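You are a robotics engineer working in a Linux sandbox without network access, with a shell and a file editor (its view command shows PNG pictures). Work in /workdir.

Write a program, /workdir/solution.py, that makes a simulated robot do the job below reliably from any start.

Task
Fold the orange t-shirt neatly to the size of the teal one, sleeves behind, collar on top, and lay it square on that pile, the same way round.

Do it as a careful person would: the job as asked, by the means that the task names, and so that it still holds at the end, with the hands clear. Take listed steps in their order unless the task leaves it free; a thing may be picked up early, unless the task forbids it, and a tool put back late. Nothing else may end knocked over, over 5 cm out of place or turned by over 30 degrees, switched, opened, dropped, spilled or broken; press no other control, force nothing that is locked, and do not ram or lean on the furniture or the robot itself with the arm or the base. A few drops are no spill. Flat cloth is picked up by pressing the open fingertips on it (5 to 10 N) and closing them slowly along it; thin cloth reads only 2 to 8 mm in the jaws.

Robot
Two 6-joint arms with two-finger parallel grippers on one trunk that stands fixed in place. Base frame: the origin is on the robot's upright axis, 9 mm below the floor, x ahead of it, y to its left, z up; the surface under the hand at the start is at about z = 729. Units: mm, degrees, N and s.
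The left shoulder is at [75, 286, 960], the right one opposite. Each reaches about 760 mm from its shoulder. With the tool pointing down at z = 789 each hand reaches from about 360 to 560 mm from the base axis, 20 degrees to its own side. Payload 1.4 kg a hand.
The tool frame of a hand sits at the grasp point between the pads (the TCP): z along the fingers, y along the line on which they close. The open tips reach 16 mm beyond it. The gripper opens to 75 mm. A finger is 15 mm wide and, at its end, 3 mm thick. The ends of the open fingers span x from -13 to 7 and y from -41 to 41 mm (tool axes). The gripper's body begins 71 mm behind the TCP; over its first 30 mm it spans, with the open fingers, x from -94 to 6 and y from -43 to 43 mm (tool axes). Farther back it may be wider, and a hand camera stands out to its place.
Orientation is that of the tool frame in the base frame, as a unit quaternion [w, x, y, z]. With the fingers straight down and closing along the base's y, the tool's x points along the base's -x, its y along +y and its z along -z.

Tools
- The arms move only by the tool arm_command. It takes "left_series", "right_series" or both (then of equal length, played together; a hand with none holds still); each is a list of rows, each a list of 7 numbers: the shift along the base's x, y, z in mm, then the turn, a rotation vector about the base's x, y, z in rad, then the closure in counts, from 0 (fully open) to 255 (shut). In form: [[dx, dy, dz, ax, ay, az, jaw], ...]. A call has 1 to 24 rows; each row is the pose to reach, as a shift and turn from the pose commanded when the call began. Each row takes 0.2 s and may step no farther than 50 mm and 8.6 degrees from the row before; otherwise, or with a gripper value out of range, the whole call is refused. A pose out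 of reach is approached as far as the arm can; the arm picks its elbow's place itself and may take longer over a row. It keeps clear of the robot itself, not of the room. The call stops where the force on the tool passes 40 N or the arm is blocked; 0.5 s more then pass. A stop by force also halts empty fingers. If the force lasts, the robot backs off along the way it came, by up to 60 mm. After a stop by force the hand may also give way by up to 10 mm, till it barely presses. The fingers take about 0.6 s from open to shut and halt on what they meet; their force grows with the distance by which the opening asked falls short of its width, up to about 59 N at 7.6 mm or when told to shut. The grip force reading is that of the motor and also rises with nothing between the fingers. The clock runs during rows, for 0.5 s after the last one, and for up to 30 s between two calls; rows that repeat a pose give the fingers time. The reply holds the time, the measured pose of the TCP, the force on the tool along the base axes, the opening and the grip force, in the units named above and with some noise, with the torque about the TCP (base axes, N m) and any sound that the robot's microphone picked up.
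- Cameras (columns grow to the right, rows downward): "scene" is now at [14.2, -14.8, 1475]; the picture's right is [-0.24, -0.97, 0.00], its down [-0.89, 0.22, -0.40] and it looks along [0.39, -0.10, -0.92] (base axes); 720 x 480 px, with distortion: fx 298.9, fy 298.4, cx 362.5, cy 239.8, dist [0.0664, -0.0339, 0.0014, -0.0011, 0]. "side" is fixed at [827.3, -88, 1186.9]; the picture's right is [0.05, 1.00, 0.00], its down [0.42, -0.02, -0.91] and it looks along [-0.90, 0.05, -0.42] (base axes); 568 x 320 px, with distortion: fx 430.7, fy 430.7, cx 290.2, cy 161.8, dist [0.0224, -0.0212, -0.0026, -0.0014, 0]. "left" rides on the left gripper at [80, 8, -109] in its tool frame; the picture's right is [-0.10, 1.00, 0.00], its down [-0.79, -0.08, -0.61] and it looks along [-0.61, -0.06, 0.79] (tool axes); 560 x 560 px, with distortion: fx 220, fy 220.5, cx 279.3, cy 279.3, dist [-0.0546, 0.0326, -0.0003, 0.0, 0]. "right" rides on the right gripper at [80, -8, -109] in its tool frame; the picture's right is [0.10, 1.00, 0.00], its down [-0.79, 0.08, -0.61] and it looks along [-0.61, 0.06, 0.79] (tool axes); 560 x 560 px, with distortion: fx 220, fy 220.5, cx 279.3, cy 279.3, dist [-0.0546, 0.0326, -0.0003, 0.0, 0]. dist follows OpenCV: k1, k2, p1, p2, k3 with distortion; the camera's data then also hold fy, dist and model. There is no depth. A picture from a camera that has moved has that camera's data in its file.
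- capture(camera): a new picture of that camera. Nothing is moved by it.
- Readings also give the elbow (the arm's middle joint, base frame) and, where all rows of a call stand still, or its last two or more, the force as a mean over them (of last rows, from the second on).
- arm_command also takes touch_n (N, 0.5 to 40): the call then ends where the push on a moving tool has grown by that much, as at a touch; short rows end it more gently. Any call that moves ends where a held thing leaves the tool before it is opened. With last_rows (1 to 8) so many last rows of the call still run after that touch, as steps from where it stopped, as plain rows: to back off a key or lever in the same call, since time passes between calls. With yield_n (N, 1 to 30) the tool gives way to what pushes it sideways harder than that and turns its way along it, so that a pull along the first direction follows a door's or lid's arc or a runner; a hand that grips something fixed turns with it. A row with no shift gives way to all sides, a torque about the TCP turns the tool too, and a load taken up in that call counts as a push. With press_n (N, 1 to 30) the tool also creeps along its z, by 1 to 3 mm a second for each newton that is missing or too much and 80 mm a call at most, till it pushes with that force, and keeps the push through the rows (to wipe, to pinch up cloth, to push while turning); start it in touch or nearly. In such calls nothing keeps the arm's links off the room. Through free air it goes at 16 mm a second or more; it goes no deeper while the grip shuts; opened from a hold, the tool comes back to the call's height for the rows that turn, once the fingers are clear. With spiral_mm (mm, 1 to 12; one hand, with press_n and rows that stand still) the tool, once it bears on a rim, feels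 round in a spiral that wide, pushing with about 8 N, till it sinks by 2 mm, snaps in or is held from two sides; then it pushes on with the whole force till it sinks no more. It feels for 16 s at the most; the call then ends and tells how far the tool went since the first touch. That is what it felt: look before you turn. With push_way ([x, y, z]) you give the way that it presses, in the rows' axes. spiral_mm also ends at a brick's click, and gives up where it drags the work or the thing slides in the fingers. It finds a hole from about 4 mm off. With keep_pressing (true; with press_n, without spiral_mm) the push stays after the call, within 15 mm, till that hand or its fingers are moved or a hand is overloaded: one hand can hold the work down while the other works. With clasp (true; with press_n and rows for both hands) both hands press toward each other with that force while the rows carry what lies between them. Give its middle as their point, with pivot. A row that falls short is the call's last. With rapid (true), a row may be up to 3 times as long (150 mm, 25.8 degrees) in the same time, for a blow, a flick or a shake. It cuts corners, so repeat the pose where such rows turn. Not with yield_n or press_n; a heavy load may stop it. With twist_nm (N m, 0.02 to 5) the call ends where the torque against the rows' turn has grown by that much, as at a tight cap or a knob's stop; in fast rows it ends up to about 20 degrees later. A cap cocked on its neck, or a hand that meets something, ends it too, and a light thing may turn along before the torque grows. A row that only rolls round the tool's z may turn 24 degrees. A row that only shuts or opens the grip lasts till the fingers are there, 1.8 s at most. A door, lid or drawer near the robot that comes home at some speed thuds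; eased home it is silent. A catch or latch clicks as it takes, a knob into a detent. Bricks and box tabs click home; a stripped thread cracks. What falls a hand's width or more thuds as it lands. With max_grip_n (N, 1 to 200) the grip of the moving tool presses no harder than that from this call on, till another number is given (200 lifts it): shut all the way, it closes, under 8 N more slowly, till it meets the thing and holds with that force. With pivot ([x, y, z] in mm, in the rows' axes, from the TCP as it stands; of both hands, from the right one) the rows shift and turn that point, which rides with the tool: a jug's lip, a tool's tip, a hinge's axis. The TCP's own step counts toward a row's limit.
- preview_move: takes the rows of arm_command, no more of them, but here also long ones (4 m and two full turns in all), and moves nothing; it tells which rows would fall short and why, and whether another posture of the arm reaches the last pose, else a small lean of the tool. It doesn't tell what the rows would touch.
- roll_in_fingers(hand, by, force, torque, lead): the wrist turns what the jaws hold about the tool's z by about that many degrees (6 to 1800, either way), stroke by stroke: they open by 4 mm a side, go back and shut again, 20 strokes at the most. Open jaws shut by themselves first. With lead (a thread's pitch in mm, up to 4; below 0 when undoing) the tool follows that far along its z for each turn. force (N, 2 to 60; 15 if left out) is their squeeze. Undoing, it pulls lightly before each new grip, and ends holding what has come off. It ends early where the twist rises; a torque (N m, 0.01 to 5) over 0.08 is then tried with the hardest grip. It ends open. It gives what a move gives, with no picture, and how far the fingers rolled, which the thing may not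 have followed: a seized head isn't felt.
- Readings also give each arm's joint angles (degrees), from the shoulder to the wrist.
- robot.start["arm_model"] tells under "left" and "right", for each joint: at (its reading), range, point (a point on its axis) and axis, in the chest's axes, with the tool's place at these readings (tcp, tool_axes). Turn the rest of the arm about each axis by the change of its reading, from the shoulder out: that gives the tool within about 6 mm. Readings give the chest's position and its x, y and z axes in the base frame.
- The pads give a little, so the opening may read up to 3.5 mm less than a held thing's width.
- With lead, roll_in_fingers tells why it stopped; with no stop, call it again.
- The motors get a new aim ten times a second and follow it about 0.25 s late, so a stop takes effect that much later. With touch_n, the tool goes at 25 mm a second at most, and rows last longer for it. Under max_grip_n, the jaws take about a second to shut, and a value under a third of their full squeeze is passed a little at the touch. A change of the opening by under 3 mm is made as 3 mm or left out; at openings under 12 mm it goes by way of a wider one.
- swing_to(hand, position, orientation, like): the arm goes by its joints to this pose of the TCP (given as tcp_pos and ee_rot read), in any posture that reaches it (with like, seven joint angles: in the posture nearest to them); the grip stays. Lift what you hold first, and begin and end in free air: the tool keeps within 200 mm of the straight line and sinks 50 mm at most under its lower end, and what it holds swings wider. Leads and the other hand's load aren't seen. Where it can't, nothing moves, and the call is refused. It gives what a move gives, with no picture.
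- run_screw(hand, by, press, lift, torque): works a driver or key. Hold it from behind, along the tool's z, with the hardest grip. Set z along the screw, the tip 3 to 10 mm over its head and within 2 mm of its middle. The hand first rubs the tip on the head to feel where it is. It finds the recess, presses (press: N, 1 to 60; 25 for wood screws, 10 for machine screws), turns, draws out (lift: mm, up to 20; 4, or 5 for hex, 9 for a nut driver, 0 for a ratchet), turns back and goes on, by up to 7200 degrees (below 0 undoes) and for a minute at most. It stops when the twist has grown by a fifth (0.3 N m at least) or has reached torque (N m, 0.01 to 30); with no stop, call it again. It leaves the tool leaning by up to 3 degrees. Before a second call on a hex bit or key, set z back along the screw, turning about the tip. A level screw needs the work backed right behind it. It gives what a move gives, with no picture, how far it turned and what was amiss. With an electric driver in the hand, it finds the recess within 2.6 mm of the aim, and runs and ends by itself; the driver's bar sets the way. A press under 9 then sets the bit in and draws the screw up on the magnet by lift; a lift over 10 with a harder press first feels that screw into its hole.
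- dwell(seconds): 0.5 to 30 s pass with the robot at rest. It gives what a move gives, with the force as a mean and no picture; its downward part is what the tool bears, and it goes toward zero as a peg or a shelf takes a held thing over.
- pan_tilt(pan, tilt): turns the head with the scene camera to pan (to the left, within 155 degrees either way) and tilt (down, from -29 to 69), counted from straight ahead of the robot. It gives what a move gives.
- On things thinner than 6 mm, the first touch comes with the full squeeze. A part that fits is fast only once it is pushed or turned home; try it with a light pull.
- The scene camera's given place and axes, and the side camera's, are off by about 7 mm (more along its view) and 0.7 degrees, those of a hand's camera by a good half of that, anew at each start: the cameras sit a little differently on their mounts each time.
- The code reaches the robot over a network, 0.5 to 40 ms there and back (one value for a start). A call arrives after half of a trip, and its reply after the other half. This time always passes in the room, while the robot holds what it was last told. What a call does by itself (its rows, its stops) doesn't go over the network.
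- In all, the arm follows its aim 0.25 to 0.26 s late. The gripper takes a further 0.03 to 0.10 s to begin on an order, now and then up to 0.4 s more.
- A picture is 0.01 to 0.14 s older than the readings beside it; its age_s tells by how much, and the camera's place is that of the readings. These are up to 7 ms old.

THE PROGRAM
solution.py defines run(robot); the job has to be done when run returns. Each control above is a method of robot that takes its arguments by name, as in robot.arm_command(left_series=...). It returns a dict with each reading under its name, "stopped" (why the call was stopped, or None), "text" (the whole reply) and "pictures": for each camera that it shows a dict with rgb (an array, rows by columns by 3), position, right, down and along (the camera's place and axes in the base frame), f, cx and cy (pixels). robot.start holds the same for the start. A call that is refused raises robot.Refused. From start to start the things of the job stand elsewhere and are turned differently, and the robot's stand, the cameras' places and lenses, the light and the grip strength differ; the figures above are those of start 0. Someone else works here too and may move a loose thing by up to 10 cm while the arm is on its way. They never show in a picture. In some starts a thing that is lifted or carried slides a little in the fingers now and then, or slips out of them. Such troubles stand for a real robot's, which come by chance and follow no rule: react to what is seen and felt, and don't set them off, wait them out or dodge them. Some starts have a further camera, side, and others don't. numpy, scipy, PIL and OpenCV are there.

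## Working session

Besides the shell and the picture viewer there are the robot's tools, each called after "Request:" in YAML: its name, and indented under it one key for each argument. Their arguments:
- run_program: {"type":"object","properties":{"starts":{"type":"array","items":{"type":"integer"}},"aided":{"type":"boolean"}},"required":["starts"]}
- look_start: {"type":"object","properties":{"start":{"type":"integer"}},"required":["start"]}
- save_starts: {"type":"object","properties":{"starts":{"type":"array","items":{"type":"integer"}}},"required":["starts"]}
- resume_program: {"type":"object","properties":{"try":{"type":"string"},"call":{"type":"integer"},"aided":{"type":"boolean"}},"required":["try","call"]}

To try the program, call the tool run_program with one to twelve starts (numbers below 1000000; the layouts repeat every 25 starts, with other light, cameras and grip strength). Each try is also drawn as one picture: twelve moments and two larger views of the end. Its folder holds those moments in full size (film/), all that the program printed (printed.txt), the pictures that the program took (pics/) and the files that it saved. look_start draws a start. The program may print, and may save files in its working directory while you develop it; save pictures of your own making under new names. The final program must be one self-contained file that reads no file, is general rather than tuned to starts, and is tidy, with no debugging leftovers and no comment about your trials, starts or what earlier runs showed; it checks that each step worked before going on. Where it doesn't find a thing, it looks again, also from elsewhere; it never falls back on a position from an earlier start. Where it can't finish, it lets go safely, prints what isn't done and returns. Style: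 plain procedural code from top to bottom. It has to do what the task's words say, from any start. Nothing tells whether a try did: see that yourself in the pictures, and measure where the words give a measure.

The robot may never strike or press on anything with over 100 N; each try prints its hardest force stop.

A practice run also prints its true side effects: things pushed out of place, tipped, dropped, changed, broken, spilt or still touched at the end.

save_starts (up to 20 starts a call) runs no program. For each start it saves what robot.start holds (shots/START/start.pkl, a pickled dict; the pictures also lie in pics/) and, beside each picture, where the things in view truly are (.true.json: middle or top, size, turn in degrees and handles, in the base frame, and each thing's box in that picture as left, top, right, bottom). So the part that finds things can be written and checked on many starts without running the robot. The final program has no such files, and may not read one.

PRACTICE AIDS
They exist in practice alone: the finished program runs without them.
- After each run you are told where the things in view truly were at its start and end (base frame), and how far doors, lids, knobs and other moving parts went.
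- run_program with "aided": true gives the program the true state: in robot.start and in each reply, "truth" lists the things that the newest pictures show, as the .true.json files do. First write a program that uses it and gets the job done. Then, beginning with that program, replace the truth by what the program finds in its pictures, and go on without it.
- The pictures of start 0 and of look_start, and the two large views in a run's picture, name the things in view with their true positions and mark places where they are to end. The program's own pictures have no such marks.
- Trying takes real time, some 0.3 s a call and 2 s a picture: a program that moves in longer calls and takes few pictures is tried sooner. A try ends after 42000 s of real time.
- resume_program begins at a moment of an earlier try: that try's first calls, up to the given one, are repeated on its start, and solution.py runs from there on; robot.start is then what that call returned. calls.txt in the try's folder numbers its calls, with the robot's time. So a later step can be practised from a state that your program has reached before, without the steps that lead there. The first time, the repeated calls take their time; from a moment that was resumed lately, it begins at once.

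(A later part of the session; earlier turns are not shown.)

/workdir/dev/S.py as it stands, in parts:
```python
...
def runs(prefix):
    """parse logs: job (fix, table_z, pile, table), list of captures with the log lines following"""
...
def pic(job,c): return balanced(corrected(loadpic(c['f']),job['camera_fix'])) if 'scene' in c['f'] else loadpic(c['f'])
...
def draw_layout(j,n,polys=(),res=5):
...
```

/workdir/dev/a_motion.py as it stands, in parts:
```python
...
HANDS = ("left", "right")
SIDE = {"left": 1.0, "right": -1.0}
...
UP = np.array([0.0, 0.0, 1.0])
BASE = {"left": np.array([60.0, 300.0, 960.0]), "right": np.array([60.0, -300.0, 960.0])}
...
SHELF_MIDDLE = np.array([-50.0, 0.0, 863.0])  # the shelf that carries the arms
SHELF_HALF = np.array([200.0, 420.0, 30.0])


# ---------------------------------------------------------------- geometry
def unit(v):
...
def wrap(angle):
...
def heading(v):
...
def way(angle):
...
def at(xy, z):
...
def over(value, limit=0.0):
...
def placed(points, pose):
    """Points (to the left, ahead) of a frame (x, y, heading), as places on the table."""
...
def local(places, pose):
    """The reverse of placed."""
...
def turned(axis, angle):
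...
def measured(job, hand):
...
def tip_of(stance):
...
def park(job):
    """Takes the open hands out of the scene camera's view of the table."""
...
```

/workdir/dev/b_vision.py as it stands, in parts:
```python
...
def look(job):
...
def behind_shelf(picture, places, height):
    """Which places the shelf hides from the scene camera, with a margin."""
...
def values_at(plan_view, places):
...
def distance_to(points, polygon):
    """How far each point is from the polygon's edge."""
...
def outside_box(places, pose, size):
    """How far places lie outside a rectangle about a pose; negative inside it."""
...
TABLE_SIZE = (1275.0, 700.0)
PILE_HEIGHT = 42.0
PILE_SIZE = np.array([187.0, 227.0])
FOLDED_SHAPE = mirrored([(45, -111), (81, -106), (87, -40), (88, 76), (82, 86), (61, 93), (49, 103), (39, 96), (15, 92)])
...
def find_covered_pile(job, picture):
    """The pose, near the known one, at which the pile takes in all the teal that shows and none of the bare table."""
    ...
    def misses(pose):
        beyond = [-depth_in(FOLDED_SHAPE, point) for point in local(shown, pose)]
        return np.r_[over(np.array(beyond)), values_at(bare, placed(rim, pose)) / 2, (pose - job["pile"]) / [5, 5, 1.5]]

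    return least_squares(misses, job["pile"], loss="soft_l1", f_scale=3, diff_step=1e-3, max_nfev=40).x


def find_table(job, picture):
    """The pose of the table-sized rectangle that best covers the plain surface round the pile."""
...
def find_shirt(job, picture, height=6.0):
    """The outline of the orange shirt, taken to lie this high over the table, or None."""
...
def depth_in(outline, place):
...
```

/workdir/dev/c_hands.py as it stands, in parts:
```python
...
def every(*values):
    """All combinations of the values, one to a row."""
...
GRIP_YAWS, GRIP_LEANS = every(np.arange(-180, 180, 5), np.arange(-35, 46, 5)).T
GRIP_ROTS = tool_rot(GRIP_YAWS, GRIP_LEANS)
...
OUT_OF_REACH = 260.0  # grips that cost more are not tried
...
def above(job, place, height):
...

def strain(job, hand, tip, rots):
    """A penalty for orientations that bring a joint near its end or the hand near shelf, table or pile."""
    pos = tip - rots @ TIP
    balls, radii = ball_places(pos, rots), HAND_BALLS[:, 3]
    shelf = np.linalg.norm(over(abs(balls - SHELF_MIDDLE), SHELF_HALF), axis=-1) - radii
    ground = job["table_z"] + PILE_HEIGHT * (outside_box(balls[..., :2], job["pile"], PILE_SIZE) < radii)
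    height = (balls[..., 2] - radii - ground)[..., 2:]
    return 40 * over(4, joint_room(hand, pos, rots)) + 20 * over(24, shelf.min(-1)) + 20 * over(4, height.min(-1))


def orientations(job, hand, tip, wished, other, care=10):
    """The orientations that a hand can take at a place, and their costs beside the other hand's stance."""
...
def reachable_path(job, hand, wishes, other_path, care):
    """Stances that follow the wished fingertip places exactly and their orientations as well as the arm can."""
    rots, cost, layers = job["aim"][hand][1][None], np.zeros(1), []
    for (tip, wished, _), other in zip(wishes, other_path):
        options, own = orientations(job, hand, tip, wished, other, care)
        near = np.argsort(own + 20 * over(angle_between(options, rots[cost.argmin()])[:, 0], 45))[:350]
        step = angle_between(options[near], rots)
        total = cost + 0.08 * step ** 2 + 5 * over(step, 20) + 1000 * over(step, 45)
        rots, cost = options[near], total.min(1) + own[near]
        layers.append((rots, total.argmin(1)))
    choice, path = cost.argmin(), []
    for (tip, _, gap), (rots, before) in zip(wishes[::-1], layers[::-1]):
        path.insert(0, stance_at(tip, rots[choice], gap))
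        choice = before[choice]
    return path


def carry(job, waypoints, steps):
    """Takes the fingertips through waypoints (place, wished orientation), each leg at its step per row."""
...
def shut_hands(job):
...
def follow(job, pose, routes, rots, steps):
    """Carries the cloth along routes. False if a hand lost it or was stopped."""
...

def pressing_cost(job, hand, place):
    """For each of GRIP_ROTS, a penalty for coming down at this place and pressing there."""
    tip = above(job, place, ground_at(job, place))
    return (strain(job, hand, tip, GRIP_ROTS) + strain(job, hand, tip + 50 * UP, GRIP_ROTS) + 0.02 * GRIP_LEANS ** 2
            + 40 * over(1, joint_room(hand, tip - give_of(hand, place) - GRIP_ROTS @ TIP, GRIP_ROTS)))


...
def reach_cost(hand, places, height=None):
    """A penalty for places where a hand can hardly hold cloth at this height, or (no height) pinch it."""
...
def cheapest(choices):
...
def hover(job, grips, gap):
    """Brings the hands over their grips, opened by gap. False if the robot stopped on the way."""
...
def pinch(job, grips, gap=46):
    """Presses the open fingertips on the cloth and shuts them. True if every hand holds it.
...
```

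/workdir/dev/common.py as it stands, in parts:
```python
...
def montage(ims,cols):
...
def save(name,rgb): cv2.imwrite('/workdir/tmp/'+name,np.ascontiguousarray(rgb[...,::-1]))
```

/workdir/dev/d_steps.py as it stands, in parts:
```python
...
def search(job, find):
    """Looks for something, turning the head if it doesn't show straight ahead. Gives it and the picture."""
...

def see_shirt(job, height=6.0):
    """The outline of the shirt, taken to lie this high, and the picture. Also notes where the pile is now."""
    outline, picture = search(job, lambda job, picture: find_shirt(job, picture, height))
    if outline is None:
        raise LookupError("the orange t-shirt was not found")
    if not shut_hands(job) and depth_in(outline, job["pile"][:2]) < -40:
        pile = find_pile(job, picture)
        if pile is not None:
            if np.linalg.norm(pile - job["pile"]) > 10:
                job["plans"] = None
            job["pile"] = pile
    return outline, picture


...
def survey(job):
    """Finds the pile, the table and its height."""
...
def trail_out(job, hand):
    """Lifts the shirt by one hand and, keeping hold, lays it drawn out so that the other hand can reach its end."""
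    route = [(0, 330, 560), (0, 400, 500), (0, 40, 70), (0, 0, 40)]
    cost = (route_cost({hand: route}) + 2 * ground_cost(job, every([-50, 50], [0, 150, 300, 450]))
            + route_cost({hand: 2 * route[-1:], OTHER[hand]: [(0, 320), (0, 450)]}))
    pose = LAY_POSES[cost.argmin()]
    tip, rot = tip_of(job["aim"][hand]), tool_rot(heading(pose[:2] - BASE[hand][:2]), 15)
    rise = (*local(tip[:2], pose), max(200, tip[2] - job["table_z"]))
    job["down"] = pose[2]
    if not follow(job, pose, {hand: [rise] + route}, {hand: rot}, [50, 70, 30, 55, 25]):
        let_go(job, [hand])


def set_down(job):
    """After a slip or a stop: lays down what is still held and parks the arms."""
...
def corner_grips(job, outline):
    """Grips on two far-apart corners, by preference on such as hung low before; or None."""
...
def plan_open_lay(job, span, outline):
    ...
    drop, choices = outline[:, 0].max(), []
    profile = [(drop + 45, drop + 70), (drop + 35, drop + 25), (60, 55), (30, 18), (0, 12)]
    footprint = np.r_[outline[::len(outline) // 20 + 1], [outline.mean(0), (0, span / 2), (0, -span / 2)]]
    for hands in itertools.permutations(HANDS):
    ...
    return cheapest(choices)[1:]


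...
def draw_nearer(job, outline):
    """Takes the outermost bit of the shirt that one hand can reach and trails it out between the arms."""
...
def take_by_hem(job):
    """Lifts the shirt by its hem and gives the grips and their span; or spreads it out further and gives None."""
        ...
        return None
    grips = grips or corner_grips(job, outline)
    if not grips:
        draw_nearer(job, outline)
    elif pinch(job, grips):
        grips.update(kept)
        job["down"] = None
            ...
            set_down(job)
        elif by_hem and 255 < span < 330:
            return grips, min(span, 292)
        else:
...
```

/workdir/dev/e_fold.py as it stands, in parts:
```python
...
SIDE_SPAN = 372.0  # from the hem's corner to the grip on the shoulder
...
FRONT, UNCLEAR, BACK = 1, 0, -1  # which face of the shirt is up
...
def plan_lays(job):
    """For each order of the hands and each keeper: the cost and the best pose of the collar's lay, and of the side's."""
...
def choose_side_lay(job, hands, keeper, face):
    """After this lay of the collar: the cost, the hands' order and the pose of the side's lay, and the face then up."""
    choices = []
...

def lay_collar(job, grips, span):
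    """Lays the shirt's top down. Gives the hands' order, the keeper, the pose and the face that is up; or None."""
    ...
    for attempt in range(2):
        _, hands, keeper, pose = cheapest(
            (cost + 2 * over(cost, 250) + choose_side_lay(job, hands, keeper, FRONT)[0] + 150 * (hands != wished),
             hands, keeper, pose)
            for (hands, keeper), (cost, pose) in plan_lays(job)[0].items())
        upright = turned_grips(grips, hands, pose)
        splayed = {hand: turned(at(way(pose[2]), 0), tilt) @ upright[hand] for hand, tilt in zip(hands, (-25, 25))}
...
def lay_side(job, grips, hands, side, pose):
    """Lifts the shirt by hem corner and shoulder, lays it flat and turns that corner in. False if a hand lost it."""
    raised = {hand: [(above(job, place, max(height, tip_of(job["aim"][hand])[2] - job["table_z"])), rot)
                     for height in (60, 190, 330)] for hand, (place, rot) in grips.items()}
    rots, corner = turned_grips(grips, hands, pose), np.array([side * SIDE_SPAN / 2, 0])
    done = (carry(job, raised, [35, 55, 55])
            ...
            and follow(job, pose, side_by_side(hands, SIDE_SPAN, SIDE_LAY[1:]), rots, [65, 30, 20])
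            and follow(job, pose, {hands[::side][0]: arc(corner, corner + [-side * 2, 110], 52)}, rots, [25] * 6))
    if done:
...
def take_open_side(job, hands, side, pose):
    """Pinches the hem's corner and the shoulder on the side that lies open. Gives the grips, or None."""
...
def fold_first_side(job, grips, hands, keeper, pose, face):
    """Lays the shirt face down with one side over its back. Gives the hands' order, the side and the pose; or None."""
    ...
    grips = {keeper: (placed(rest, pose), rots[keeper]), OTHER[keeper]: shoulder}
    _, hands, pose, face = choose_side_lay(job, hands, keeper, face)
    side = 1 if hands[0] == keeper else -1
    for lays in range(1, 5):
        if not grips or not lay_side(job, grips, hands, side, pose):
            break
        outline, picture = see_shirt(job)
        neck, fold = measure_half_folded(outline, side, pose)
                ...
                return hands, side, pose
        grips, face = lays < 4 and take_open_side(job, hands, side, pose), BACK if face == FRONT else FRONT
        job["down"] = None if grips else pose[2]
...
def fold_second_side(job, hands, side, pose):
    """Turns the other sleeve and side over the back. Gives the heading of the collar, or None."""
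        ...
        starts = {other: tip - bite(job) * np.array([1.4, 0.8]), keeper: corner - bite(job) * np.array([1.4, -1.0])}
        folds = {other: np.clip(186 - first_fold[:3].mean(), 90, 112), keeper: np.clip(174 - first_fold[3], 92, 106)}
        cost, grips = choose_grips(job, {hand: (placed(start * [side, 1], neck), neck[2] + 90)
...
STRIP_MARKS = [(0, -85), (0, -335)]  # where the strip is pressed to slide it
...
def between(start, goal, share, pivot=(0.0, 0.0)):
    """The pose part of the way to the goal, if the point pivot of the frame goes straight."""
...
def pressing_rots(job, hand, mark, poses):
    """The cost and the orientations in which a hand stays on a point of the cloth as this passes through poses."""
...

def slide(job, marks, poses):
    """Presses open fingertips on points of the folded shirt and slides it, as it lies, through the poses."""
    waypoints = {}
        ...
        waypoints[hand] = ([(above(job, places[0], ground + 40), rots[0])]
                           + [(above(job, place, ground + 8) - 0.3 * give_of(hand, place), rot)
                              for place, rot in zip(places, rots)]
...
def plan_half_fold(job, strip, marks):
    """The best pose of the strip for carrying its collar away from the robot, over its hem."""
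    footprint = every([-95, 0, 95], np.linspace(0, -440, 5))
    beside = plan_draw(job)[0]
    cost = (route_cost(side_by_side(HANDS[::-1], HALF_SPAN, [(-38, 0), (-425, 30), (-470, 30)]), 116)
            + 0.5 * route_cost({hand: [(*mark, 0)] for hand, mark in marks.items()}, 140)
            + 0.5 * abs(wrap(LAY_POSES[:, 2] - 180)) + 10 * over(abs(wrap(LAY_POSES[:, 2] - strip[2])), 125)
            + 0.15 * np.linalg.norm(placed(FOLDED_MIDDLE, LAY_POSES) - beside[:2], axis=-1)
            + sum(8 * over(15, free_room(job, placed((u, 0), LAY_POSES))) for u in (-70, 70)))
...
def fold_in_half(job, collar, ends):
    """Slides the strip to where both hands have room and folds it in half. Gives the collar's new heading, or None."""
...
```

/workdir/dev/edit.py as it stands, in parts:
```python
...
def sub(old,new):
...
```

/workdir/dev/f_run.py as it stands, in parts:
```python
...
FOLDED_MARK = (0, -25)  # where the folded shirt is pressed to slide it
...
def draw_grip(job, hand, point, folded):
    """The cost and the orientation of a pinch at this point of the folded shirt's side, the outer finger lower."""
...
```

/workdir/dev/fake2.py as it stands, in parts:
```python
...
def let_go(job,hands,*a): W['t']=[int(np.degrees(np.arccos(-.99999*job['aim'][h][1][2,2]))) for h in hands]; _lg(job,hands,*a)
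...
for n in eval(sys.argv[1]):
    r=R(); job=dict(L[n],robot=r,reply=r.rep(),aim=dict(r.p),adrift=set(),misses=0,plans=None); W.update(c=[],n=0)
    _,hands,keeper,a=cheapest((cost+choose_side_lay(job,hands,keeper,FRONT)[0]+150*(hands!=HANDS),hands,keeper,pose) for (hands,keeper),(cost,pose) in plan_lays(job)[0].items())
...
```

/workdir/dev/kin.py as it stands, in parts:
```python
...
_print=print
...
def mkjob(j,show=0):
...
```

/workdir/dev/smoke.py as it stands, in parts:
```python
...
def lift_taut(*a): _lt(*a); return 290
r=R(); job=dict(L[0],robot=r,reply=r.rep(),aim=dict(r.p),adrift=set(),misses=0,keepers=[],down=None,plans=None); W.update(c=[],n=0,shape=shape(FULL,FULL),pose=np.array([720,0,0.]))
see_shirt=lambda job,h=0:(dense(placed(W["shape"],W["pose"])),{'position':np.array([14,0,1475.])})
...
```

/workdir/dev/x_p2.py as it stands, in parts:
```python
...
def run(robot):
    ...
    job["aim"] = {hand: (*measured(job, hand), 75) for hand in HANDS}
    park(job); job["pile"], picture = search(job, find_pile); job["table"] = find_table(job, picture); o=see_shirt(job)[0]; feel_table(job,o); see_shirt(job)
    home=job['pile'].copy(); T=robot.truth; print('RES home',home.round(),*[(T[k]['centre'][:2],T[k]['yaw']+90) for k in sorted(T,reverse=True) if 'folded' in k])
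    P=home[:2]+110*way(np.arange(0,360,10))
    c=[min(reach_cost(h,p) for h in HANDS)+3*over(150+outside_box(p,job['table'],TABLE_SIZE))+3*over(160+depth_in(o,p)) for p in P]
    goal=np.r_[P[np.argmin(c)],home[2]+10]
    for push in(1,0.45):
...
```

View /workdir/tmp/m.png

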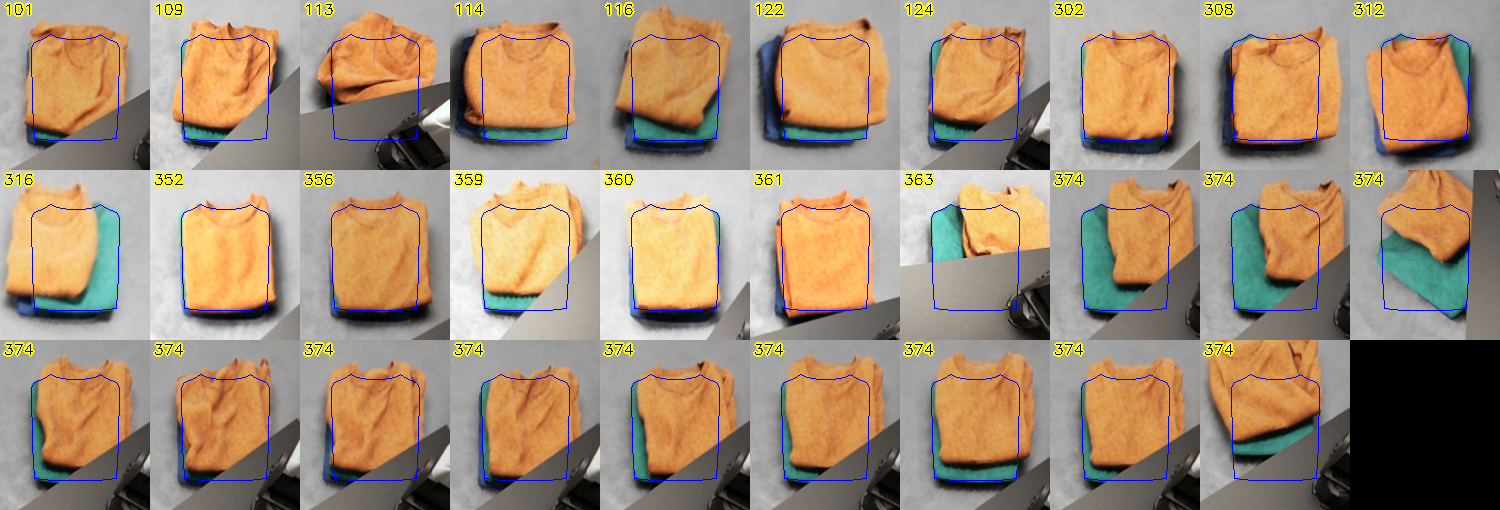

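```bash
cd /workdir/dev && cat > t10.py <<'EOF'
exec(open('kin.py').read())
import time
L=pickle.load(open('layouts.pkl','rb'))
for n in eval(sys.argv[1]):
    job=mkjob(L[n]); home=job['pile']; tb=job['table']; out=[]
    s=np.sign(local(home[:2],tb)[0]); work=placed(np.clip(local(np.array([470,0.]),tb),[-380,-110],[380,110]),tb)
    for shift in (0,100,200,300):
        j=dict(job,pile=home+np.r_[s*shift*way(tb[2]+90),0],plans=None); t=time.time()
        c=min(cost + 2 * over(cost, 250) + choose_side_lay(j, hands, keeper, FRONT)[0] + 150 * (hands != HANDS) for (hands, keeper), (cost, pose) in plan_lays(j)[0].items())
        out.append('%3.0f:%4.0f r%3.0f'%(np.linalg.norm(j['pile'][:2]-work),c,min(pressing_cost(j,h,j['pile'][:2]).min() for h in HANDS)))
    d=[]
    for shift in(-140,-80,0,80,140,200):
        j=dict(job,pile=np.r_[placed([0,shift],home),home[2]]); st=np.r_[placed([228,150],j['pile']),home[2]]
        d.append(min((int(draw_grip(j,h,(-75,-54),st)[0]+min(pressing_cost(j,sl,placed(FOLDED_MARK,st)).min() for sl in HANDS)/2),h[0]) for h in HANDS))
    _print('%3d'%n,*out,'|',*['%d%s'%x for x in d],flush=True)
_print(time.time()-t)
EOF
export OMP_NUM_THREADS=1; python3 t10.py "list(range(14))" > /tmp/a.txt & python3 t10.py "list(range(14,25))+[112,308,315,367]" > /tmp/b.txt; wait; cat /tmp/a.txt /tmp/b.txt
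```

```text
  0 481:  52 r  0 580:  52 r  0 680:  52 r  0 779:  52 r 12 | 94r 0r 0r 1r 15r 41r
  1 348: 107 r  0 448:  72 r 12 548:  57 r592 648:  57 r  0 | 1438l 1025l 192r 0r 1r 13r
  2 234: 262 r  0 333: 149 r  0 433:  80 r  0 532:  62 r282 | 410r 46r 5r 11r 30r 941r
  3 391:  52 r  0 491:  52 r  0 590:  52 r  0 690:  52 r  0 | 2r 2r 2r 2r 4r 23r
  4 522: 112 r  0 622: 112 r  0 721: 112 r 18 821: 112 r1330 | 1r 2r 26r 1019r 6154r 10268r
  5 366:  58 r  0 465:  58 r  0 564:  58 r  0 664:  58 r  0 | 0r 0r 0r 11r 30r 938r
  6 264: 336 r  0 363: 202 r  0 462: 129 r  0 561:  71 r  0 | 355r 9r 3r 17r 49r 1417r
  7 338:  69 r  0 437:  52 r  0 537:  52 r  0 637:  52 r  0 | 1r 1r 1r 1r 15r 31r
  8 511:  72 r1110 611:  69 r 18 710:  69 r  0 810:  69 r  0 | 2489l 1910r 1009r 382r 115r 0r
  9 281: 218 r  0 381: 143 r147 480:  69 r1663 580:  69 r1510 | 1339l 1002l 323r 2r 1r 8r
 10 442: 283 r  0 540: 248 r  0 639: 198 r  0 738: 198 r  0 | 475r 115r 0r 17r 38r 1600r
 11 339: 314 r  0 439: 227 r  0 539: 149 r  0 639: 116 r  0 | 1058l 320r 3r 1r 9r 25r
 12  75: 731 r  0 175: 250 r  0 275:  83 r  0 375:  52 r  0 | 2l 10l 42l 4085l 8981r 12425r
 13 419: 105 r  2 518:  67 r1344 617:  67 r 18 717:  67 r  0 | 1898l 1393l 510r 10r 2r 2r
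1.874335527420044
 14 598:  52 r  0 698:  52 r  2 798:  52 r 24 898:  52 r2404 | 1r 3r 5r 13r 24r 39r
 15 619:  52 r  4 717:  52 r 18 816:  52 r 40 916:  52 r4963 | 38r 38r 40r 47r 68r 165r
 16 180: 491 r 40 271: 190 r2554 366:  77 r5397 463:  77 r7636 | 53r 156l 264l 7453l 11045l 15744l
 17 252: 356 r  0 352: 209 r  0 452:  69 r821 552:  69 r1405 | 300r 124r 0r 0r 2r 6r
 18 297:  76 r  0 397:  52 r  0 497:  52 r  0 597:  52 r  0 | 2r 4r 24r 867r 2860r 7607r
 19 106:1238 r 40 188: 702 r5455 282: 656 r9615 379: 656 r13978 | 40l 59l 211l 5755l 9857l 14073l
 20 135: 983 r 32 218: 250 r4274 312: 102 r6869 408:  97 r9919 | 52l 57l 87l 231l 3508l 8634l
 21 171: 226 r  0 271:  86 r  0 371:  58 r  0 471:  58 r  0 | 3r 1r 22r 75r 4005r 8616r
 22 418:  52 r  0 518:  52 r  0 618:  52 r  0 718:  52 r 18 | 1r 1r 1r 3r 23r 49r
 23 463: 135 r  0 563: 135 r  0 662: 135 r  0 762: 135 r 18 | 0r 0r 13r 49r 2646r 8115r
 24 433: 131 r  0 531:  69 r  0 629:  69 r  0 728:  69 r  0 | 1433l 1066l 249r 2r 1r 17r
112 402: 858 r  0 501: 667 r  0 601: 656 r  0 700: 656 r  0 | 80r 2r 8r 27r 82r 2043r
308 381:  52 r  0 481:  52 r  0 581:  52 r  0 681:  52 r 12 | 0r 0r 0r 21r 49r 3677r
315 408: 212 r  0 505: 143 r  0 603:  78 r  0 702:  78 r  0 | 1468l 1003l 90r 1r 1r 12r
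367 150:2480 r  0 250:1388 r  0 350: 452 r  0 450: 304 r  0 | 40r 50r 77r 552r 1383r 2898r
1.919680118560791
```

```bash
cd /workdir/dev && cat > /tmp/e2.py <<'EOF'
import sys; sys.path.insert(0,'/workdir/dev')
from edit import *
sub('''        beyond = [-depth_in(FOLDED_SHAPE, point) for point in local(shown, pose)]
        return np.r_[over(np.array(beyond)), values_at(bare, placed(rim, pose)) / 2, (pose - job["pile"]) / [5, 5, 1.5]]

    return least_squares(misses, job["pile"], loss="soft_l1", f_scale=3, diff_step=1e-3, max_nfev=40).x
''','''        points = local(shown, pose)
        beyond = distance_to(points, FOLDED_SHAPE) * [depth_in(FOLDED_SHAPE, point) < 0 for point in points]
        return np.r_[beyond, values_at(bare, placed(rim, pose)) / 2, (pose - job["pile"]) / [5, 5, 1.5]]

    return least_squares(misses, job["pile"], loss="soft_l1", f_scale=3, max_nfev=40).x
''')
# E
sub('''SHELF_HALF = np.array([200.0, 420.0, 30.0])
''','''SHELF_HALF = np.array([200.0, 420.0, 30.0])
SHELF_GUARD = np.array([45, 56, 76, 60, 72, 56, 36], float)  # how far each ball of the hand must stay from it
''')
sub('''SHELF_HALF), axis=-1) - radii
''','''SHELF_HALF), axis=-1) - SHELF_GUARD
''')
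sub('20 * over(24, shelf.min(-1))','20 * over(-shelf.min(-1))')
# C
sub('''    for (tip, wished, _), other in zip(wishes, other_path):
        options, own = orientations(job, hand, tip, wished, other, care)
''','''    rolls = np.unwrap([wrap(heading(wished[:, 1]) - 90 - heading(tip - BASE[hand])) for tip, wished, _ in wishes], period=360)
    for (tip, wished, _), excess, other in zip(wishes, rolls - np.clip(rolls, -135, 135), other_path):
        options, own = orientations(job, hand, tip, turned(UP, -excess) @ wished, other, care)
''')
# D
sub('np.clip(186 - first_fold[:3].mean(), 90, 112), keeper: np.clip(174 - first_fold[3], 92, 106)','np.clip(194 - first_fold[:3].mean(), 92, 118), keeper: np.clip(190 - first_fold[3], 94, 116)')
sub('corner + [-side * 2, 110], 52','corner + [-side * 2, 98], 48')
# F
sub('''    raised = {hand: [(above(job, place, max(height, tip_of(job["aim"][hand])[2] - job["table_z"])), rot)
                     for height in (60, 190, 330)] for hand, (place, rot) in grips.items()}
''','''    apart = over(SIDE_SPAN - 20, np.linalg.norm(grips["left"][0] - grips["right"][0])) / 2
    raised = {hand: [(above(job, place + [0, SIDE[hand] * min(apart, out)], max(height, height_of(job, hand))), rot)
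                     for out, height in ((0, 60), (30, 190), (50, 330))] for hand, (place, rot) in grips.items()}
''')
sub('''def strain(job''','''def height_of(job, hand):
    return tip_of(job["aim"][hand])[2] - job["table_z"]


def strain(job''')
sub('max(200, tip[2] - job["table_z"])','max(200, height_of(job, hand))')
# repeated side lays choose their way anew
sub('''    _, hands, pose, face = choose_side_lay(job, hands, keeper, face)
    side = 1 if hands[0] == keeper else -1
    for lays in range(1, 5):
        if not grips''','''    for lays in range(1, 5):
        _, hands, pose, face = choose_side_lay(job, hands, keeper, face)
        side = 1 if hands[0] == keeper else -1
        if not grips''')
sub('''take_open_side(job, hands, side, pose), BACK if face == FRONT else FRONT''','''take_open_side(job, hands, side, pose), FRONT if face == FRONT else BACK''')
sub('''"""After this lay of the collar: the cost''','''"""After a lay in this order: the cost''')
sub('''def lay_collar(job''','''def choose_collar_lay(job, wished):
    """The cost, the hands' order (as wished, if that goes well), the keeper and the pose of the collar's lay."""
    return cheapest((cost + 2 * over(cost, 250) + choose_side_lay(job, hands, keeper, FRONT)[0] + 150 * (hands != wished),
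                     hands, keeper, pose) for (hands, keeper), (cost, pose) in plan_lays(job)[0].items())


def lay_collar(job''')
sub('''        _, hands, keeper, pose = cheapest(
            (cost + 2 * over(cost, 250) + choose_side_lay(job, hands, keeper, FRONT)[0] + 150 * (hands != wished),
             hands, keeper, pose)
            for (hands, keeper), (cost, pose) in plan_lays(job)[0].items())
''','''        _, hands, keeper, pose = choose_collar_lay(job, wished)
''')
# slide with a chosen push, tells whether it got through
sub('''def slide(job, marks, poses):
    """Presses open fingertips on points of the folded shirt and slides it, as it lies, through the poses."""''',
'''def slide(job, marks, poses, push=0.3):
    """Presses open fingertips on points of a folded shirt and slides it, as it lies, through the poses."""''')
sub('ground + 8) - 0.3 * give_of','ground + 8) - push * give_of')
# G
sub('255 < span < 330','230 < span < 330')
sub('''[outline.mean(0), (0, span / 2), (0, -span / 2)]]''','''every([60, 180], [-70, 70]), [(0, span / 2), (0, -span / 2)]]''')
sub('''    grips = grips or corner_grips(job, outline)
    if not grips:
        draw_nearer(job, outline)
''','''    grips = grips or corner_grips(job, outline)
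    if not grips or (len(job["keepers"]) > 4 and not by_hem and not kept):
        job["keepers"] = []
        draw_nearer(job, outline)
''')
sub('''            return grips, min(span, 292)''','''            job["keepers"] = []
            return grips, min(span, 292)''')
EOF
python3 /tmp/e2.py
cat > f_run.py <<'EOF'


# ---------------------------------------------------------------- moving the pile
# Where it is in the way or hard to get at, the pile is slid aside for a while. job["home"] is where it belongs.

PILE_MARKS = [(0, 0), (0, 35), (0, -35), (0, 65), (0, -65)]  # where it may be pressed
SLIDE_LAG = 20.0  # by which it trails the hand's command


def pose_miss(pose, goal):
    return np.r_[local(pose[:2], goal), wrap(pose[2] - goal[2])]


def shifted(pose, point):
    return np.r_[placed(point, pose), pose[2]]


def overhang_of(job, pose):
    """How far a folded shirt at this pose comes into the last centimetre of the table, or beyond it."""
    return over(outside_box(placed(FOLDED_SHAPE, pose), job["table"], TABLE_SIZE).max() + 10)


def slide_pile(job, goal, tolerance):
    """Slides the uncovered pile to a pose."""
    for _ in range(3):
        pile = job["pile"]
        if np.all(abs(pose_miss(pile, goal)) < tolerance):
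            return
        shift = goal[:2] - pile[:2]
        beyond = goal + at(unit(shift) * min(SLIDE_LAG, np.linalg.norm(shift)), 0)
        poses = np.array([between(pile, beyond, share) for share in np.linspace(0, 1, 7)])
        cost, hand, mark, count = cheapest(
            (pressing_rots(job, hand, mark, poses[:count])[0] + 2 * abs(mark[1]) + 40 * (7 - count), hand, mark, count)
            for hand, mark, count in itertools.product(HANDS, PILE_MARKS, (7, 4)))
        print("PLAN pile", pile, goal, int(cost), hand, mark, count)
        if cost > 2 * OUT_OF_REACH:
            return
        slide(job, {hand: mark}, poses[:count], 1.2)
        job["pile"], job["plans"] = poses[count - 1], None
        job["pile"] = see_pile(job)[0]


def make_room(job):
    """Slides the pile away from the place where both hands work best, if it leaves them too little room."""
    if shut_hands(job) or choose_collar_lay(job, HANDS)[0] < 345:
        return
    outline, _ = see_shirt(job)
    pile, cleared = job["pile"], dict(job, pile=np.array([-1000.0, 0, 0]), plans=None)
    _, hands, keeper, _ = choose_collar_lay(cleared, HANDS)
    work = shifted(choose_side_lay(cleared, hands, keeper, FRONT)[2], (0, 150))
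    choices = []
    for shift in every(np.arange(-360, 361, 40), np.arange(-360, 361, 40)):
        goal = shifted(pile, shift)
        if overhang_of(job, goal) == 0 and goal[0] > 250:
            crowding = over(110, outside_box(placed(FOLDED_SHAPE, goal), work, (460, 340)).min())
            on_shirt = max(over(10, outside_box(outline, shifted(pile, share * shift), PILE_SIZE).min()) for share in (0.5, 1))
            choices.append((3 * crowding + 0.6 * np.linalg.norm(shift) + 20 * on_shirt
                            + min(reach_cost(hand, goal[:2], 0) for hand in HANDS), goal))
    if choices and outside_box(outline, pile, PILE_SIZE).min() > 0:
        slide_pile(job, cheapest(choices)[1], (45, 45, 25))


def push_grip(job, hand, edge, places):
    """The cost and the orientation in which open fingers, upright or tips first, push this edge of the pile."""
    inward = job["pile"][2] + heading(-edge[::-1])
    off_course = abs(wrap(GRIP_YAWS - inward))
    cost = np.where(off_course < 90, 6 * off_course + 6 * abs(GRIP_LEANS - 35), 6 * (180 - off_course) + 6 * abs(GRIP_LEANS + 5))
    for place in places:
        cost = cost + strain(job, hand, above(job, place, 14), GRIP_ROTS) / len(places)
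    return cost.min(), GRIP_ROTS[cost.argmin()]


def push_home(job):
    """Pushes the pile, with the shirt on it, back to where it belongs."""
    for _ in range(4):
        pile, choices = job["pile"], []
        need = local(job["home"][:2], pile)
        if np.linalg.norm(need) < 25:
            return
        normal = np.sign(need) * (abs(need) == abs(need).max())
        edge = -normal * (PILE_SIZE / 2 + 4) + [0, -10] * over(-normal)
        for hand, short in itertools.product(HANDS, (0, 20, 35)):
            places = placed(np.r_[[edge - 30 * normal], np.linspace(edge, edge + need - short * normal, 4)], pile)
            cost, rot = push_grip(job, hand, edge, places)
            choices.append((cost + 3 * short + 1000 * over(short + 10, abs(need).max()), hand, places, rot))
        cost, hand, places, rot = cheapest(choices)
        print("PLAN push", pile, need, int(cost), hand)
        if cost > OUT_OF_REACH or not hover(job, {hand: (places[0], rot)}, 75):
            return
        clear = places[-1] + places[0] - places[1]
        route = [(places[0], 55)] + [(place, 14 + sag_of(hand, place)) for place in (*places, clear)] + [(clear, 55)]
        carry(job, {hand: [(above(job, *point), rot) for point in route]}, [40, 12, 10, 10, 10, 10, 15, 25])
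        job["pile"] = pile + at(places[-1] - places[1], 0)
        let_go(job, [hand], 75)
        job["pile"] = find_covered_pile(job, look(job))


def at_home(job):
    miss = pose_miss(job["pile"], job["home"])
    return np.linalg.norm(miss[:2]) < 45 and abs(miss[2]) < 25


# ---------------------------------------------------------------- stacking
# The folded shirt keeps its shape when it is drawn by one side, near the fold, along the line from its middle.

FOLDED_SIZE = np.array([187.0, 217.0])
BESIDE_PILE = np.array([228.0, 150.0])  # where it starts, on the pile's left (side 1) or, mirrored, on its right
DRAW_GRIP = np.array([-75.0, -54.0])
DRAW_ROUTE = [(0.03, 50), (0.14, 92), (0.3, 112), (0.45, 128), (0.58, 138), (0.7, 138), (0.82, 128), (0.91, 105),
              (1, 66)]  # share of the way, height
TUG_ROUTE = [(0.15, 80), (0.7, 86), (1, 66)]
ON_PILE = PILE_HEIGHT + 10
FOLDED_MARK = (0, -25)  # where the folded shirt is pressed to slide it
PATS = [(-45, -80), (-15, -80), (15, -80), (45, -80)]


def measure_folded(job, collar, height):
    """The pose and size of the folded shirt whose collar points about this way, and how far anything sticks out."""
    outline, picture = see_shirt(job, height)
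    edge = outline[~behind_shelf(picture, outline, job["table_z"] + height)][::3]
    shape = (FOLDED_SHAPE - FOLDED_SHAPE.min(0)) / np.ptp(FOLDED_SHAPE, axis=0) - 0.5
    doubt = 12 if 3 * len(edge) > 0.9 * len(outline) else 1.5

    def misses(guess):
        return np.r_[distance_to(local(edge, guess), shape * guess[3:]), 20 * over(abs(guess[2] - collar), 35),
                     (guess[3:] - FOLDED_SIZE) / doubt]

    fits = [least_squares(misses, np.r_[outline.mean(0), collar + turn, FOLDED_SIZE], loss="soft_l1", f_scale=3, max_nfev=40)
            for turn in (-25, 0, 25)]
    best = min(fits, key=lambda fit: fit.cost).x
    return best[:3], best[3:], outside_box(outline, best, best[3:]).max()


def measure_on_pile(job):
    """The same for the shirt that lies on the pile. Also notes where the pile is now."""
    job["pile"] = find_covered_pile(job, look(job))
    folded, size, jut = measure_folded(job, job["pile"][2], ON_PILE)
    print("PLAN top %.0f %.0f %.0f" % (*size, jut), job["pile"], pose_miss(folded, job["pile"]))
    return folded, size, jut


def slide_folded(job, start, goal):
    """Slides the folded shirt round the pile toward the goal, as far as one hand can. Gives its heading."""
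    poses = np.array([between(start, goal, share) for share in np.linspace(0, 1, 13)])
    first, last = (local(pose[:2], job["pile"])[::-1] for pose in (start, goal))
    radii = np.linspace(np.linalg.norm(first), np.linalg.norm(last), len(poses))
    points = radii[:, None] * way(np.linspace(heading(first), heading(last), len(poses)))[:, ::-1]
    outward = points - np.clip(points, -PILE_SIZE / 2, PILE_SIZE / 2)
    points += over(130, np.linalg.norm(outward, axis=-1, keepdims=True)) * unit(outward)
    poses[1:, :2] = placed(points[1:], job["pile"])
    _, hand, count = cheapest((pressing_rots(job, hand, FOLDED_MARK, poses[:count])[0] - 12 * count, hand, count)
                              for hand in HANDS for count in (13, 9, 5))
    slide(job, {hand: FOLDED_MARK}, poses[:count])
    return poses[count - 1, 2]


def draw_grip(job, hand, point, folded):
    """The cost and the orientation of a pinch at this point of the folded shirt's side, the outer finger lower."""
    side, start, end = -np.sign(point[0]), placed(point, folded), placed(point, job["pile"])
    cost = 3 * pressing_cost(job, hand, start) + abs(wrap(2 * (GRIP_YAWS - folded[2] + side * 15))) / 2
    for share, height in DRAW_ROUTE[-3::2]:
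        cost += strain(job, hand, above(job, start + share * (end - start), height), GRIP_ROTS) / 2
    return (cost.min() + 3 * over(260, end[0]),
            turned(at(way(folded[2] - side * 15), 0), side * 10) @ GRIP_ROTS[cost.argmin()])


def plan_draw(job):
    """Where the pile best stands for the folded shirt to be drawn onto it, and by which hand and from which side."""
    home, choices = job["home"], []
    roomy_side = np.sign(local(job["table"][:2], home)[0])
    for shift, hand, side in itertools.product((0, -180, -120, -60, 60, 120, 180, 240), HANDS, (1, -1)):
        berth = shifted(home, (0, shift))
        start = shifted(berth, BESIDE_PILE * [side, 1])
        cost = (draw_grip(dict(job, pile=berth), hand, DRAW_GRIP * [side, 1], start)[0]
                + 8 * overhang_of(job, start) + 8 * overhang_of(job, berth) + 300 * (side != roomy_side)
                + min(pressing_cost(job, slider, placed(FOLDED_MARK, start)).min() for slider in HANDS) / 2)
        choices.append((cost + 40 * (shift != 0) + 0.2 * abs(shift), berth, hand, side))
    return cheapest(choices)[1:]


def draw_onto_pile(job, folded, size, hand, side, profile):
    """Pinches the shirt's side through all layers and draws it square onto the pile. False if the pinch missed."""
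    pile, point, misses = job["pile"], np.array([side * (18 - size[0] / 2), DRAW_GRIP[1]]), job["misses"]
    place, rot = placed(point, folded), draw_grip(job, hand, point, folded)[1]
    if not pinch(job, {hand: (place, rot)}, 60 if misses else 56):
        return False
    if job["reply"][hand + "_grip_width"] < 5.5 and misses < 2:
        job["misses"] = misses + 1
        let_go(job, [hand], 56)
        return False
    start, rots = local(place, pile), {hand: turned(UP, pile[2] - folded[2]) @ rot}
    points = [start + share * (point - start) for share, _ in profile]
    route = [(*step, height + sag_of(hand, placed(step, pile))) for step, (_, height) in zip(points, profile)]
    if follow(job, pile, {hand: route}, rots, [9] * len(route)):
        short = point - local(tip_of(measured(job, hand))[:2], pile)
        print("PLAN short", short)
        follow(job, pile, {hand: [(*(point + short * over(1 - 6 / np.linalg.norm(short))), ON_PILE)]}, rots, [9])
    let_go(job, [hand], 50)
    return True


def pat_down(job):
    """Presses the fold flat with the open fingertips, where a hand can get at it."""
    pile = job["pile"]
    askew = abs(wrap(2 * (GRIP_YAWS - pile[2]))) / 2
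    choices = []
    for hand in HANDS:
        places = [place for place in placed(PATS, pile) if (pressing_cost(job, hand, place) + askew).min() < 60 and place[0] > 215]
        cost = sum(pressing_cost(job, hand, place) - 200 for place in places) + 4 * askew
        choices.append((cost.min(), hand, places, GRIP_ROTS[cost.argmin()]))
    _, hand, places, rot = cheapest(choices)
    if places:
        if hover(job, {hand: (places[0], rot)}, 75):
            carry(job, {hand: [(above(job, place, height), rot) for place in places for height in (100, 60, 40, 40, 100)]},
                  [40, 20, 8, 8, 25] * len(places))
        let_go(job, [hand], 75)


def square_up(job, hand, side):
    """Draws the shirt on if it fell short on the pile, and pats it down."""
    for _ in range(2):
        folded, size, _ = measure_on_pile(job)
        short = local(folded[:2], job["pile"]) @ unit(BESIDE_PILE * [side, 1])
        if short < 11 or outside_box(placed(DRAW_GRIP * [side, 1], folded), job["pile"], PILE_SIZE) > -15:
            break
        draw_onto_pile(job, folded, size, hand, side, TUG_ROUTE)
    pat_down(job)


def lay_on_pile(job, collar):
    """Brings the folded shirt beside the pile and from there on top of it. False if it isn't neat enough for that."""
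    berth, hand, side = plan_draw(job)
    berthed = False
    for attempt in range(10):
        folded, size, jut = measure_folded(job, collar, 12)
        if np.any(abs(size - PILE_SIZE) > 32) or jut > 20:
            print("PLAN packet %.0f %.0f %.0f" % (*size, jut), folded)
            break
        in_the_way = any(outside_box(placed(FOLDED_SHAPE, folded), between(job["pile"], berth, share), PILE_SIZE).min() < 20
                         for share in (0.3, 0.6, 1))
        if not berthed and (attempt > 2 or not in_the_way):
            slide_pile(job, berth, (20, 20, 10))
            berthed = True
        start = shifted(job["pile"] if berthed else berth, BESIDE_PILE * [side, 1])
        print("PLAN packet %.0f %.0f %.0f" % (*size, jut), folded, pose_miss(folded, start), hand, side)
        if not berthed or (np.any(abs(pose_miss(folded, start)) > [25, 25, 5]) and attempt < 5):
            collar = slide_folded(job, folded, start)
        elif draw_onto_pile(job, folded, size, hand, side, DRAW_ROUTE):
            square_up(job, hand, side)
            return True
    return False


def lies_neatly(job):
    """Whether the shirt lies square on the pile, the size of the others, with nothing sticking out."""
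    folded, size, jut = measure_on_pile(job)
    miss, excess = abs(pose_miss(folded, job["pile"])), size - PILE_SIZE
    return (max(*(miss[:2] + abs(excess) / 2), *abs(excess)) < 24 and miss[2] < 8
            and max(jut, *(miss[:2] + excess / 2)) < 15)


def take_off_pile(job):
    """Puts the shirt, which lies badly on the pile, back on the table."""
    for _ in range(4):
        if not shut_hands(job):
            draw_nearer(job, see_shirt(job, ON_PILE)[0])


# ---------------------------------------------------------------- the job

PATIENCE = 300.0  # seconds after which no new attempt is begun


def fold_and_stack(job):
    """One attempt, from the shirt as it lies. Gives what is still not done, or None."""
    hold = take_by_hem(job)
    collar_lay = hold and lay_collar(job, *hold)
    side_lay = collar_lay and fold_first_side(job, hold[0], *collar_lay)
    if not side_lay:
        return "the t-shirt is not folded"
    hands, side, pose = side_lay
    collar = fold_second_side(job, hands, side, pose)
    if collar is None:
        return "the t-shirt's sides are not folded"
    collar = fold_in_half(job, collar, hands[::-side])
    if collar is None:
        return "the t-shirt is not folded in half"
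    if not lay_on_pile(job, collar):
        make_room(job)
        return "the t-shirt is not on the pile"
    if lies_neatly(job) or job["reply"]["clock"] > PATIENCE:
        push_home(job)
        if lies_neatly(job):
            return None
    if job["reply"]["clock"] < PATIENCE:
        take_off_pile(job)
        make_room(job)
    return "the t-shirt does not lie neatly on the pile"


def run(robot):
    job = {"robot": robot, "reply": robot.start, "adrift": set(), "camera_fix": np.zeros(6), "head": None,
           "table_z": 729.0, "pile": None, "down": None, "keepers": [], "plans": None, "misses": 0}
    job["aim"] = {hand: (*measured(job, hand), 75) for hand in HANDS}
    try:
        park(job)
        survey(job)
        make_room(job)
        undone = fold_and_stack(job)
        while undone and job["reply"]["clock"] < PATIENCE:
            undone = fold_and_stack(job)
        if shut_hands(job):
            let_go(job, shut_hands(job))
        if undone and not at_home(job) and depth_in(see_shirt(job)[0], job["pile"][:2]) < -100:
            slide_pile(job, job["home"], (20, 20, 10))
        if not at_home(job):
            print("Not done: the pile is not back in its place.")
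    except (LookupError, robot.Refused) as trouble:
        undone = f"the t-shirt is not on the pile ({trouble})"
        if shut_hands(job):
            set_down(job)
            let_go(job, HANDS)
    print(f"Not done: {undone}." if undone else "The t-shirt lies folded on the pile.")
EOF
cat > /tmp/e3.py <<'EOF'
import sys; sys.path.insert(0,'/workdir/dev')
from edit import *
sub('''def pressing_cost(job''','''def sag_of(hand, place):
    """How much lower than usual the soft arm hangs at this place."""
    return 0.06 * over(np.linalg.norm(place - BASE[hand][:2]), 450)


def pressing_cost(job''')
sub('''def see_shirt(job''','''def see_pile(job):
    pile, picture = search(job, find_pile)
    if pile is None:
        raise LookupError("the pile of folded shirts was not found")
    return pile, picture


def see_shirt(job''')
sub('''        job["pile"], picture = search(job, find_pile)
        if job["pile"] is None:
            raise LookupError("the pile of folded shirts was not found")
        job["table"] = find_table(job, picture)
''','''        job["pile"], picture = see_pile(job)
        job["table"], job["home"] = find_table(job, picture), job["pile"]
''')
sub('''    beside = plan_draw(job)[0]
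''','''    berth, _, side = plan_draw(job)
''')
sub('- beside[:2], axis=-1)','- placed(BESIDE_PILE * [side, 1], berth), axis=-1)')
sub('''    if shut_hands(job) or choose_collar_lay(job, HANDS)[0] < 345:
        return
''','''    if choose_collar_lay(job, HANDS)[0] < 345:
        return
    if shut_hands(job):
        let_go(job, shut_hands(job))
''')
EOF
python3 /tmp/e3.py
sed -i "s/plans=None/plans=None,home=j['pile']/" kin.py; sed -i "s/misses=0,plans=None)/misses=0,plans=None,home=L[n]['pile'])/" fake2.py; sed -i "s/down=None,plans=None)/down=None,plans=None,home=L[0]['pile'])/" smoke.py
python3 - <<'EOF'
import pickle,glob,re,os
os.chdir('/workdir/dev')
exec(open('S.py').read())
L=pickle.load(open('layouts.pkl','rb')); H={}
for pre in('016','037','045','050','052','054'):
    for j in runs(pre):
        if 'pile' not in j or not j['steps']: continue
        o=find_shirt(j,pic(j,j['steps'][0]))
        for k,v in L.items():
            if np.linalg.norm(v['pile'][:2]-j['pile'][:2])<20 and abs(v['pile'][2]-j['pile'][2])<5: v['heap']=o
print([k for k in L if 'heap' not in L[k]]); pickle.dump(L,open('layouts.pkl','wb'))
EOF
cat > t8.py <<'EOF'
exec(open('kin.py').read())
L=pickle.load(open('layouts.pkl','rb'))
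top=[(0,-12),(29,-9),(47,0),(62,-15)]; FULL=top+[(140,-40),(252,-93),(198,-177),(150,-172),(151,-428)]; NARROW=top+[(90,-23),(84,-428)]
def shape(a,b): return np.vstack([a,np.array(b)[::-1]*[-1,1]])
ims=[]; see_shirt=lambda job,h=0:(L[n].get('heap',np.array([[900,900.]])),None); see_pile=lambda job:(job['pile'],None); look=lambda j:0; find_covered_pile=lambda j,p:j['pile']
def print(*a):
    if a[0] in('PLAN pile','PLAN push'): _print('  ',*a)
for n in eval(sys.argv[1]):
    _print(n); job=mkjob(L[n]); make_room(job); a,b=plan_lays(job); tot,hands,keeper,pose=choose_collar_lay(job,HANDS)
    c,order,p,_=choose_side_lay(job,hands,keeper,FRONT); side=1 if order[0]==keeper else -1; neck=np.r_[placed([-side*230,90],p),p[2]-side*95]
    goal=plan_half_fold(job,neck,dict(zip(order[::-side],STRIP_MARKS))); berth,h,s=plan_draw(job)
    ims.append(draw_layout(job,'%d %s%s %.0f %s %.0f %s %d %.0f'%(n,'ta'[hands!=HANDS],keeper[0],a[hands,keeper][0],'ta'[order!=HANDS],c,h,s,local(berth[:2],job['home'])[1]),[(see_shirt(job)[0],(120,120,120)),(placed(FOLDED_SHAPE,job['home']),(0,0,0)),(placed(FOLDED_SHAPE,berth),(0,0,255)),(placed(shape(FULL[:8],FULL[:8]),pose),(255,0,255)),(placed(shape(*[FULL,NARROW][::side]),neck),(255,120,0)),(placed(shape(NARROW,NARROW),goal),(0,150,0)),(placed(FOLDED_SHAPE,shifted(berth,BESIDE_PILE*[s,1])),(255,0,0))],4))
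    slide_pile(job,berth,(25,25,10)); push_home(job)
save('m.png',montage(ims,4))
EOF
python3 t8.py "[4,12,1,8,9,13,17,367,16,19,20,15]"
```

```text
[18, 23]
4
12
   PLAN pile [470.6 -74.8 -22.6] [ 719.8 -308.7  -22.6] 15 right (0, 0) 7
   PLAN pile [ 734.3 -322.4  -22.6] [359.9 -28.6 -22.6] 11 right (0, 0) 7
   PLAN push [344.1 -16.3 -22.6] [ -5.3 139.3] 294 right
1
   PLAN pile [ 264.2 -281.2  -29.6] [ 368.5 -340.5  -29.6] 0 right (0, 0) 7
   PLAN push [ 385.9 -350.3  -29.6] [  -0. -140.] 2 right
8
   PLAN pile [ 154.4 -404.1  -29.4] [ 311.2 -492.5  -29.4] 124 right (0, 35) 7
   PLAN push [ 328.6 -502.3  -29.4] [  -0. -200.] 138 right
   PLAN push [ 184.9 -421.3  -29.4] [  0. -35.] 63 right
9
   PLAN pile [ 259.9 -184.1  -45.3] [ 386.4 -312.1  -45.3] 0 right (0, 0) 7
   PLAN push [ 400.5 -326.3  -45.3] [   0. -200.] 1 right
13
   PLAN pile [ 216.  -332.7  -12.4] [ 333.2 -358.6  -12.4] 5 right (0, 0) 7
   PLAN push [ 352.7 -362.9  -12.4] [   0. -140.] 14 right
17
   PLAN pile [ 313.4 -202.4  -69.7] [ 325.5 -581.7  -69.7] 0 right (0, 0) 7
   PLAN pile [ 326.2 -601.7  -69.7] [ 334.2 -258.7  -69.7] 0 right (0, 0) 7
   PLAN push [ 334.6 -238.7  -69.7] [ -7.4 -41.4] 1 right
367
   PLAN pile [ 454.2 -206.1  -69.5] [ 758.5 -220.5  -69.5] 128 right (0, 0) 4
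   PLAN pile [ 616.4 -213.8  -69.5] [ 758.5 -220.5  -69.5] 152 right (0, 0) 4
   PLAN pile [ 697.4 -217.6  -69.5] [ 758.5 -220.5  -69.5] 246 right (0, -35) 4
   PLAN pile [ 738.  -219.5  -69.5] [ 454.2 -206.1  -69.5] 98 right (0, -35) 7
16
   PLAN pile [678.3 -25.9  20.2] [ 709.8 -227.4   20.2] 35 right (0, 0) 7
   PLAN pile [ 712.9 -247.2   20.2] [509.4 -88.1  20.2] 13 right (0, 0) 7
   PLAN push [493.6 -75.7  20.2] [-17.  190.5] 30 right
19
   PLAN pile [715.3 158.6  33.5] [648.1 -29.7  33.5] 57 left (0, 0) 7
   PLAN pile [641.3 -48.5  33.5] [565.2  59.3  33.5] 25 right (0, 0) 7
   PLAN push [553.7  75.7  33.5] [-20.  180.6] 50 left
20
   PLAN pile [658.1  77.9  35. ] [ 720.5 -220.2   35. ] 101 right (0, -35) 7
   PLAN pile [ 724.6 -239.8   35. ] [510.7 -25.4  35. ] 18 right (0, 0) 7
   PLAN push [496.6 -11.2  35. ] [-19.7 183.4] 29 right
15
```

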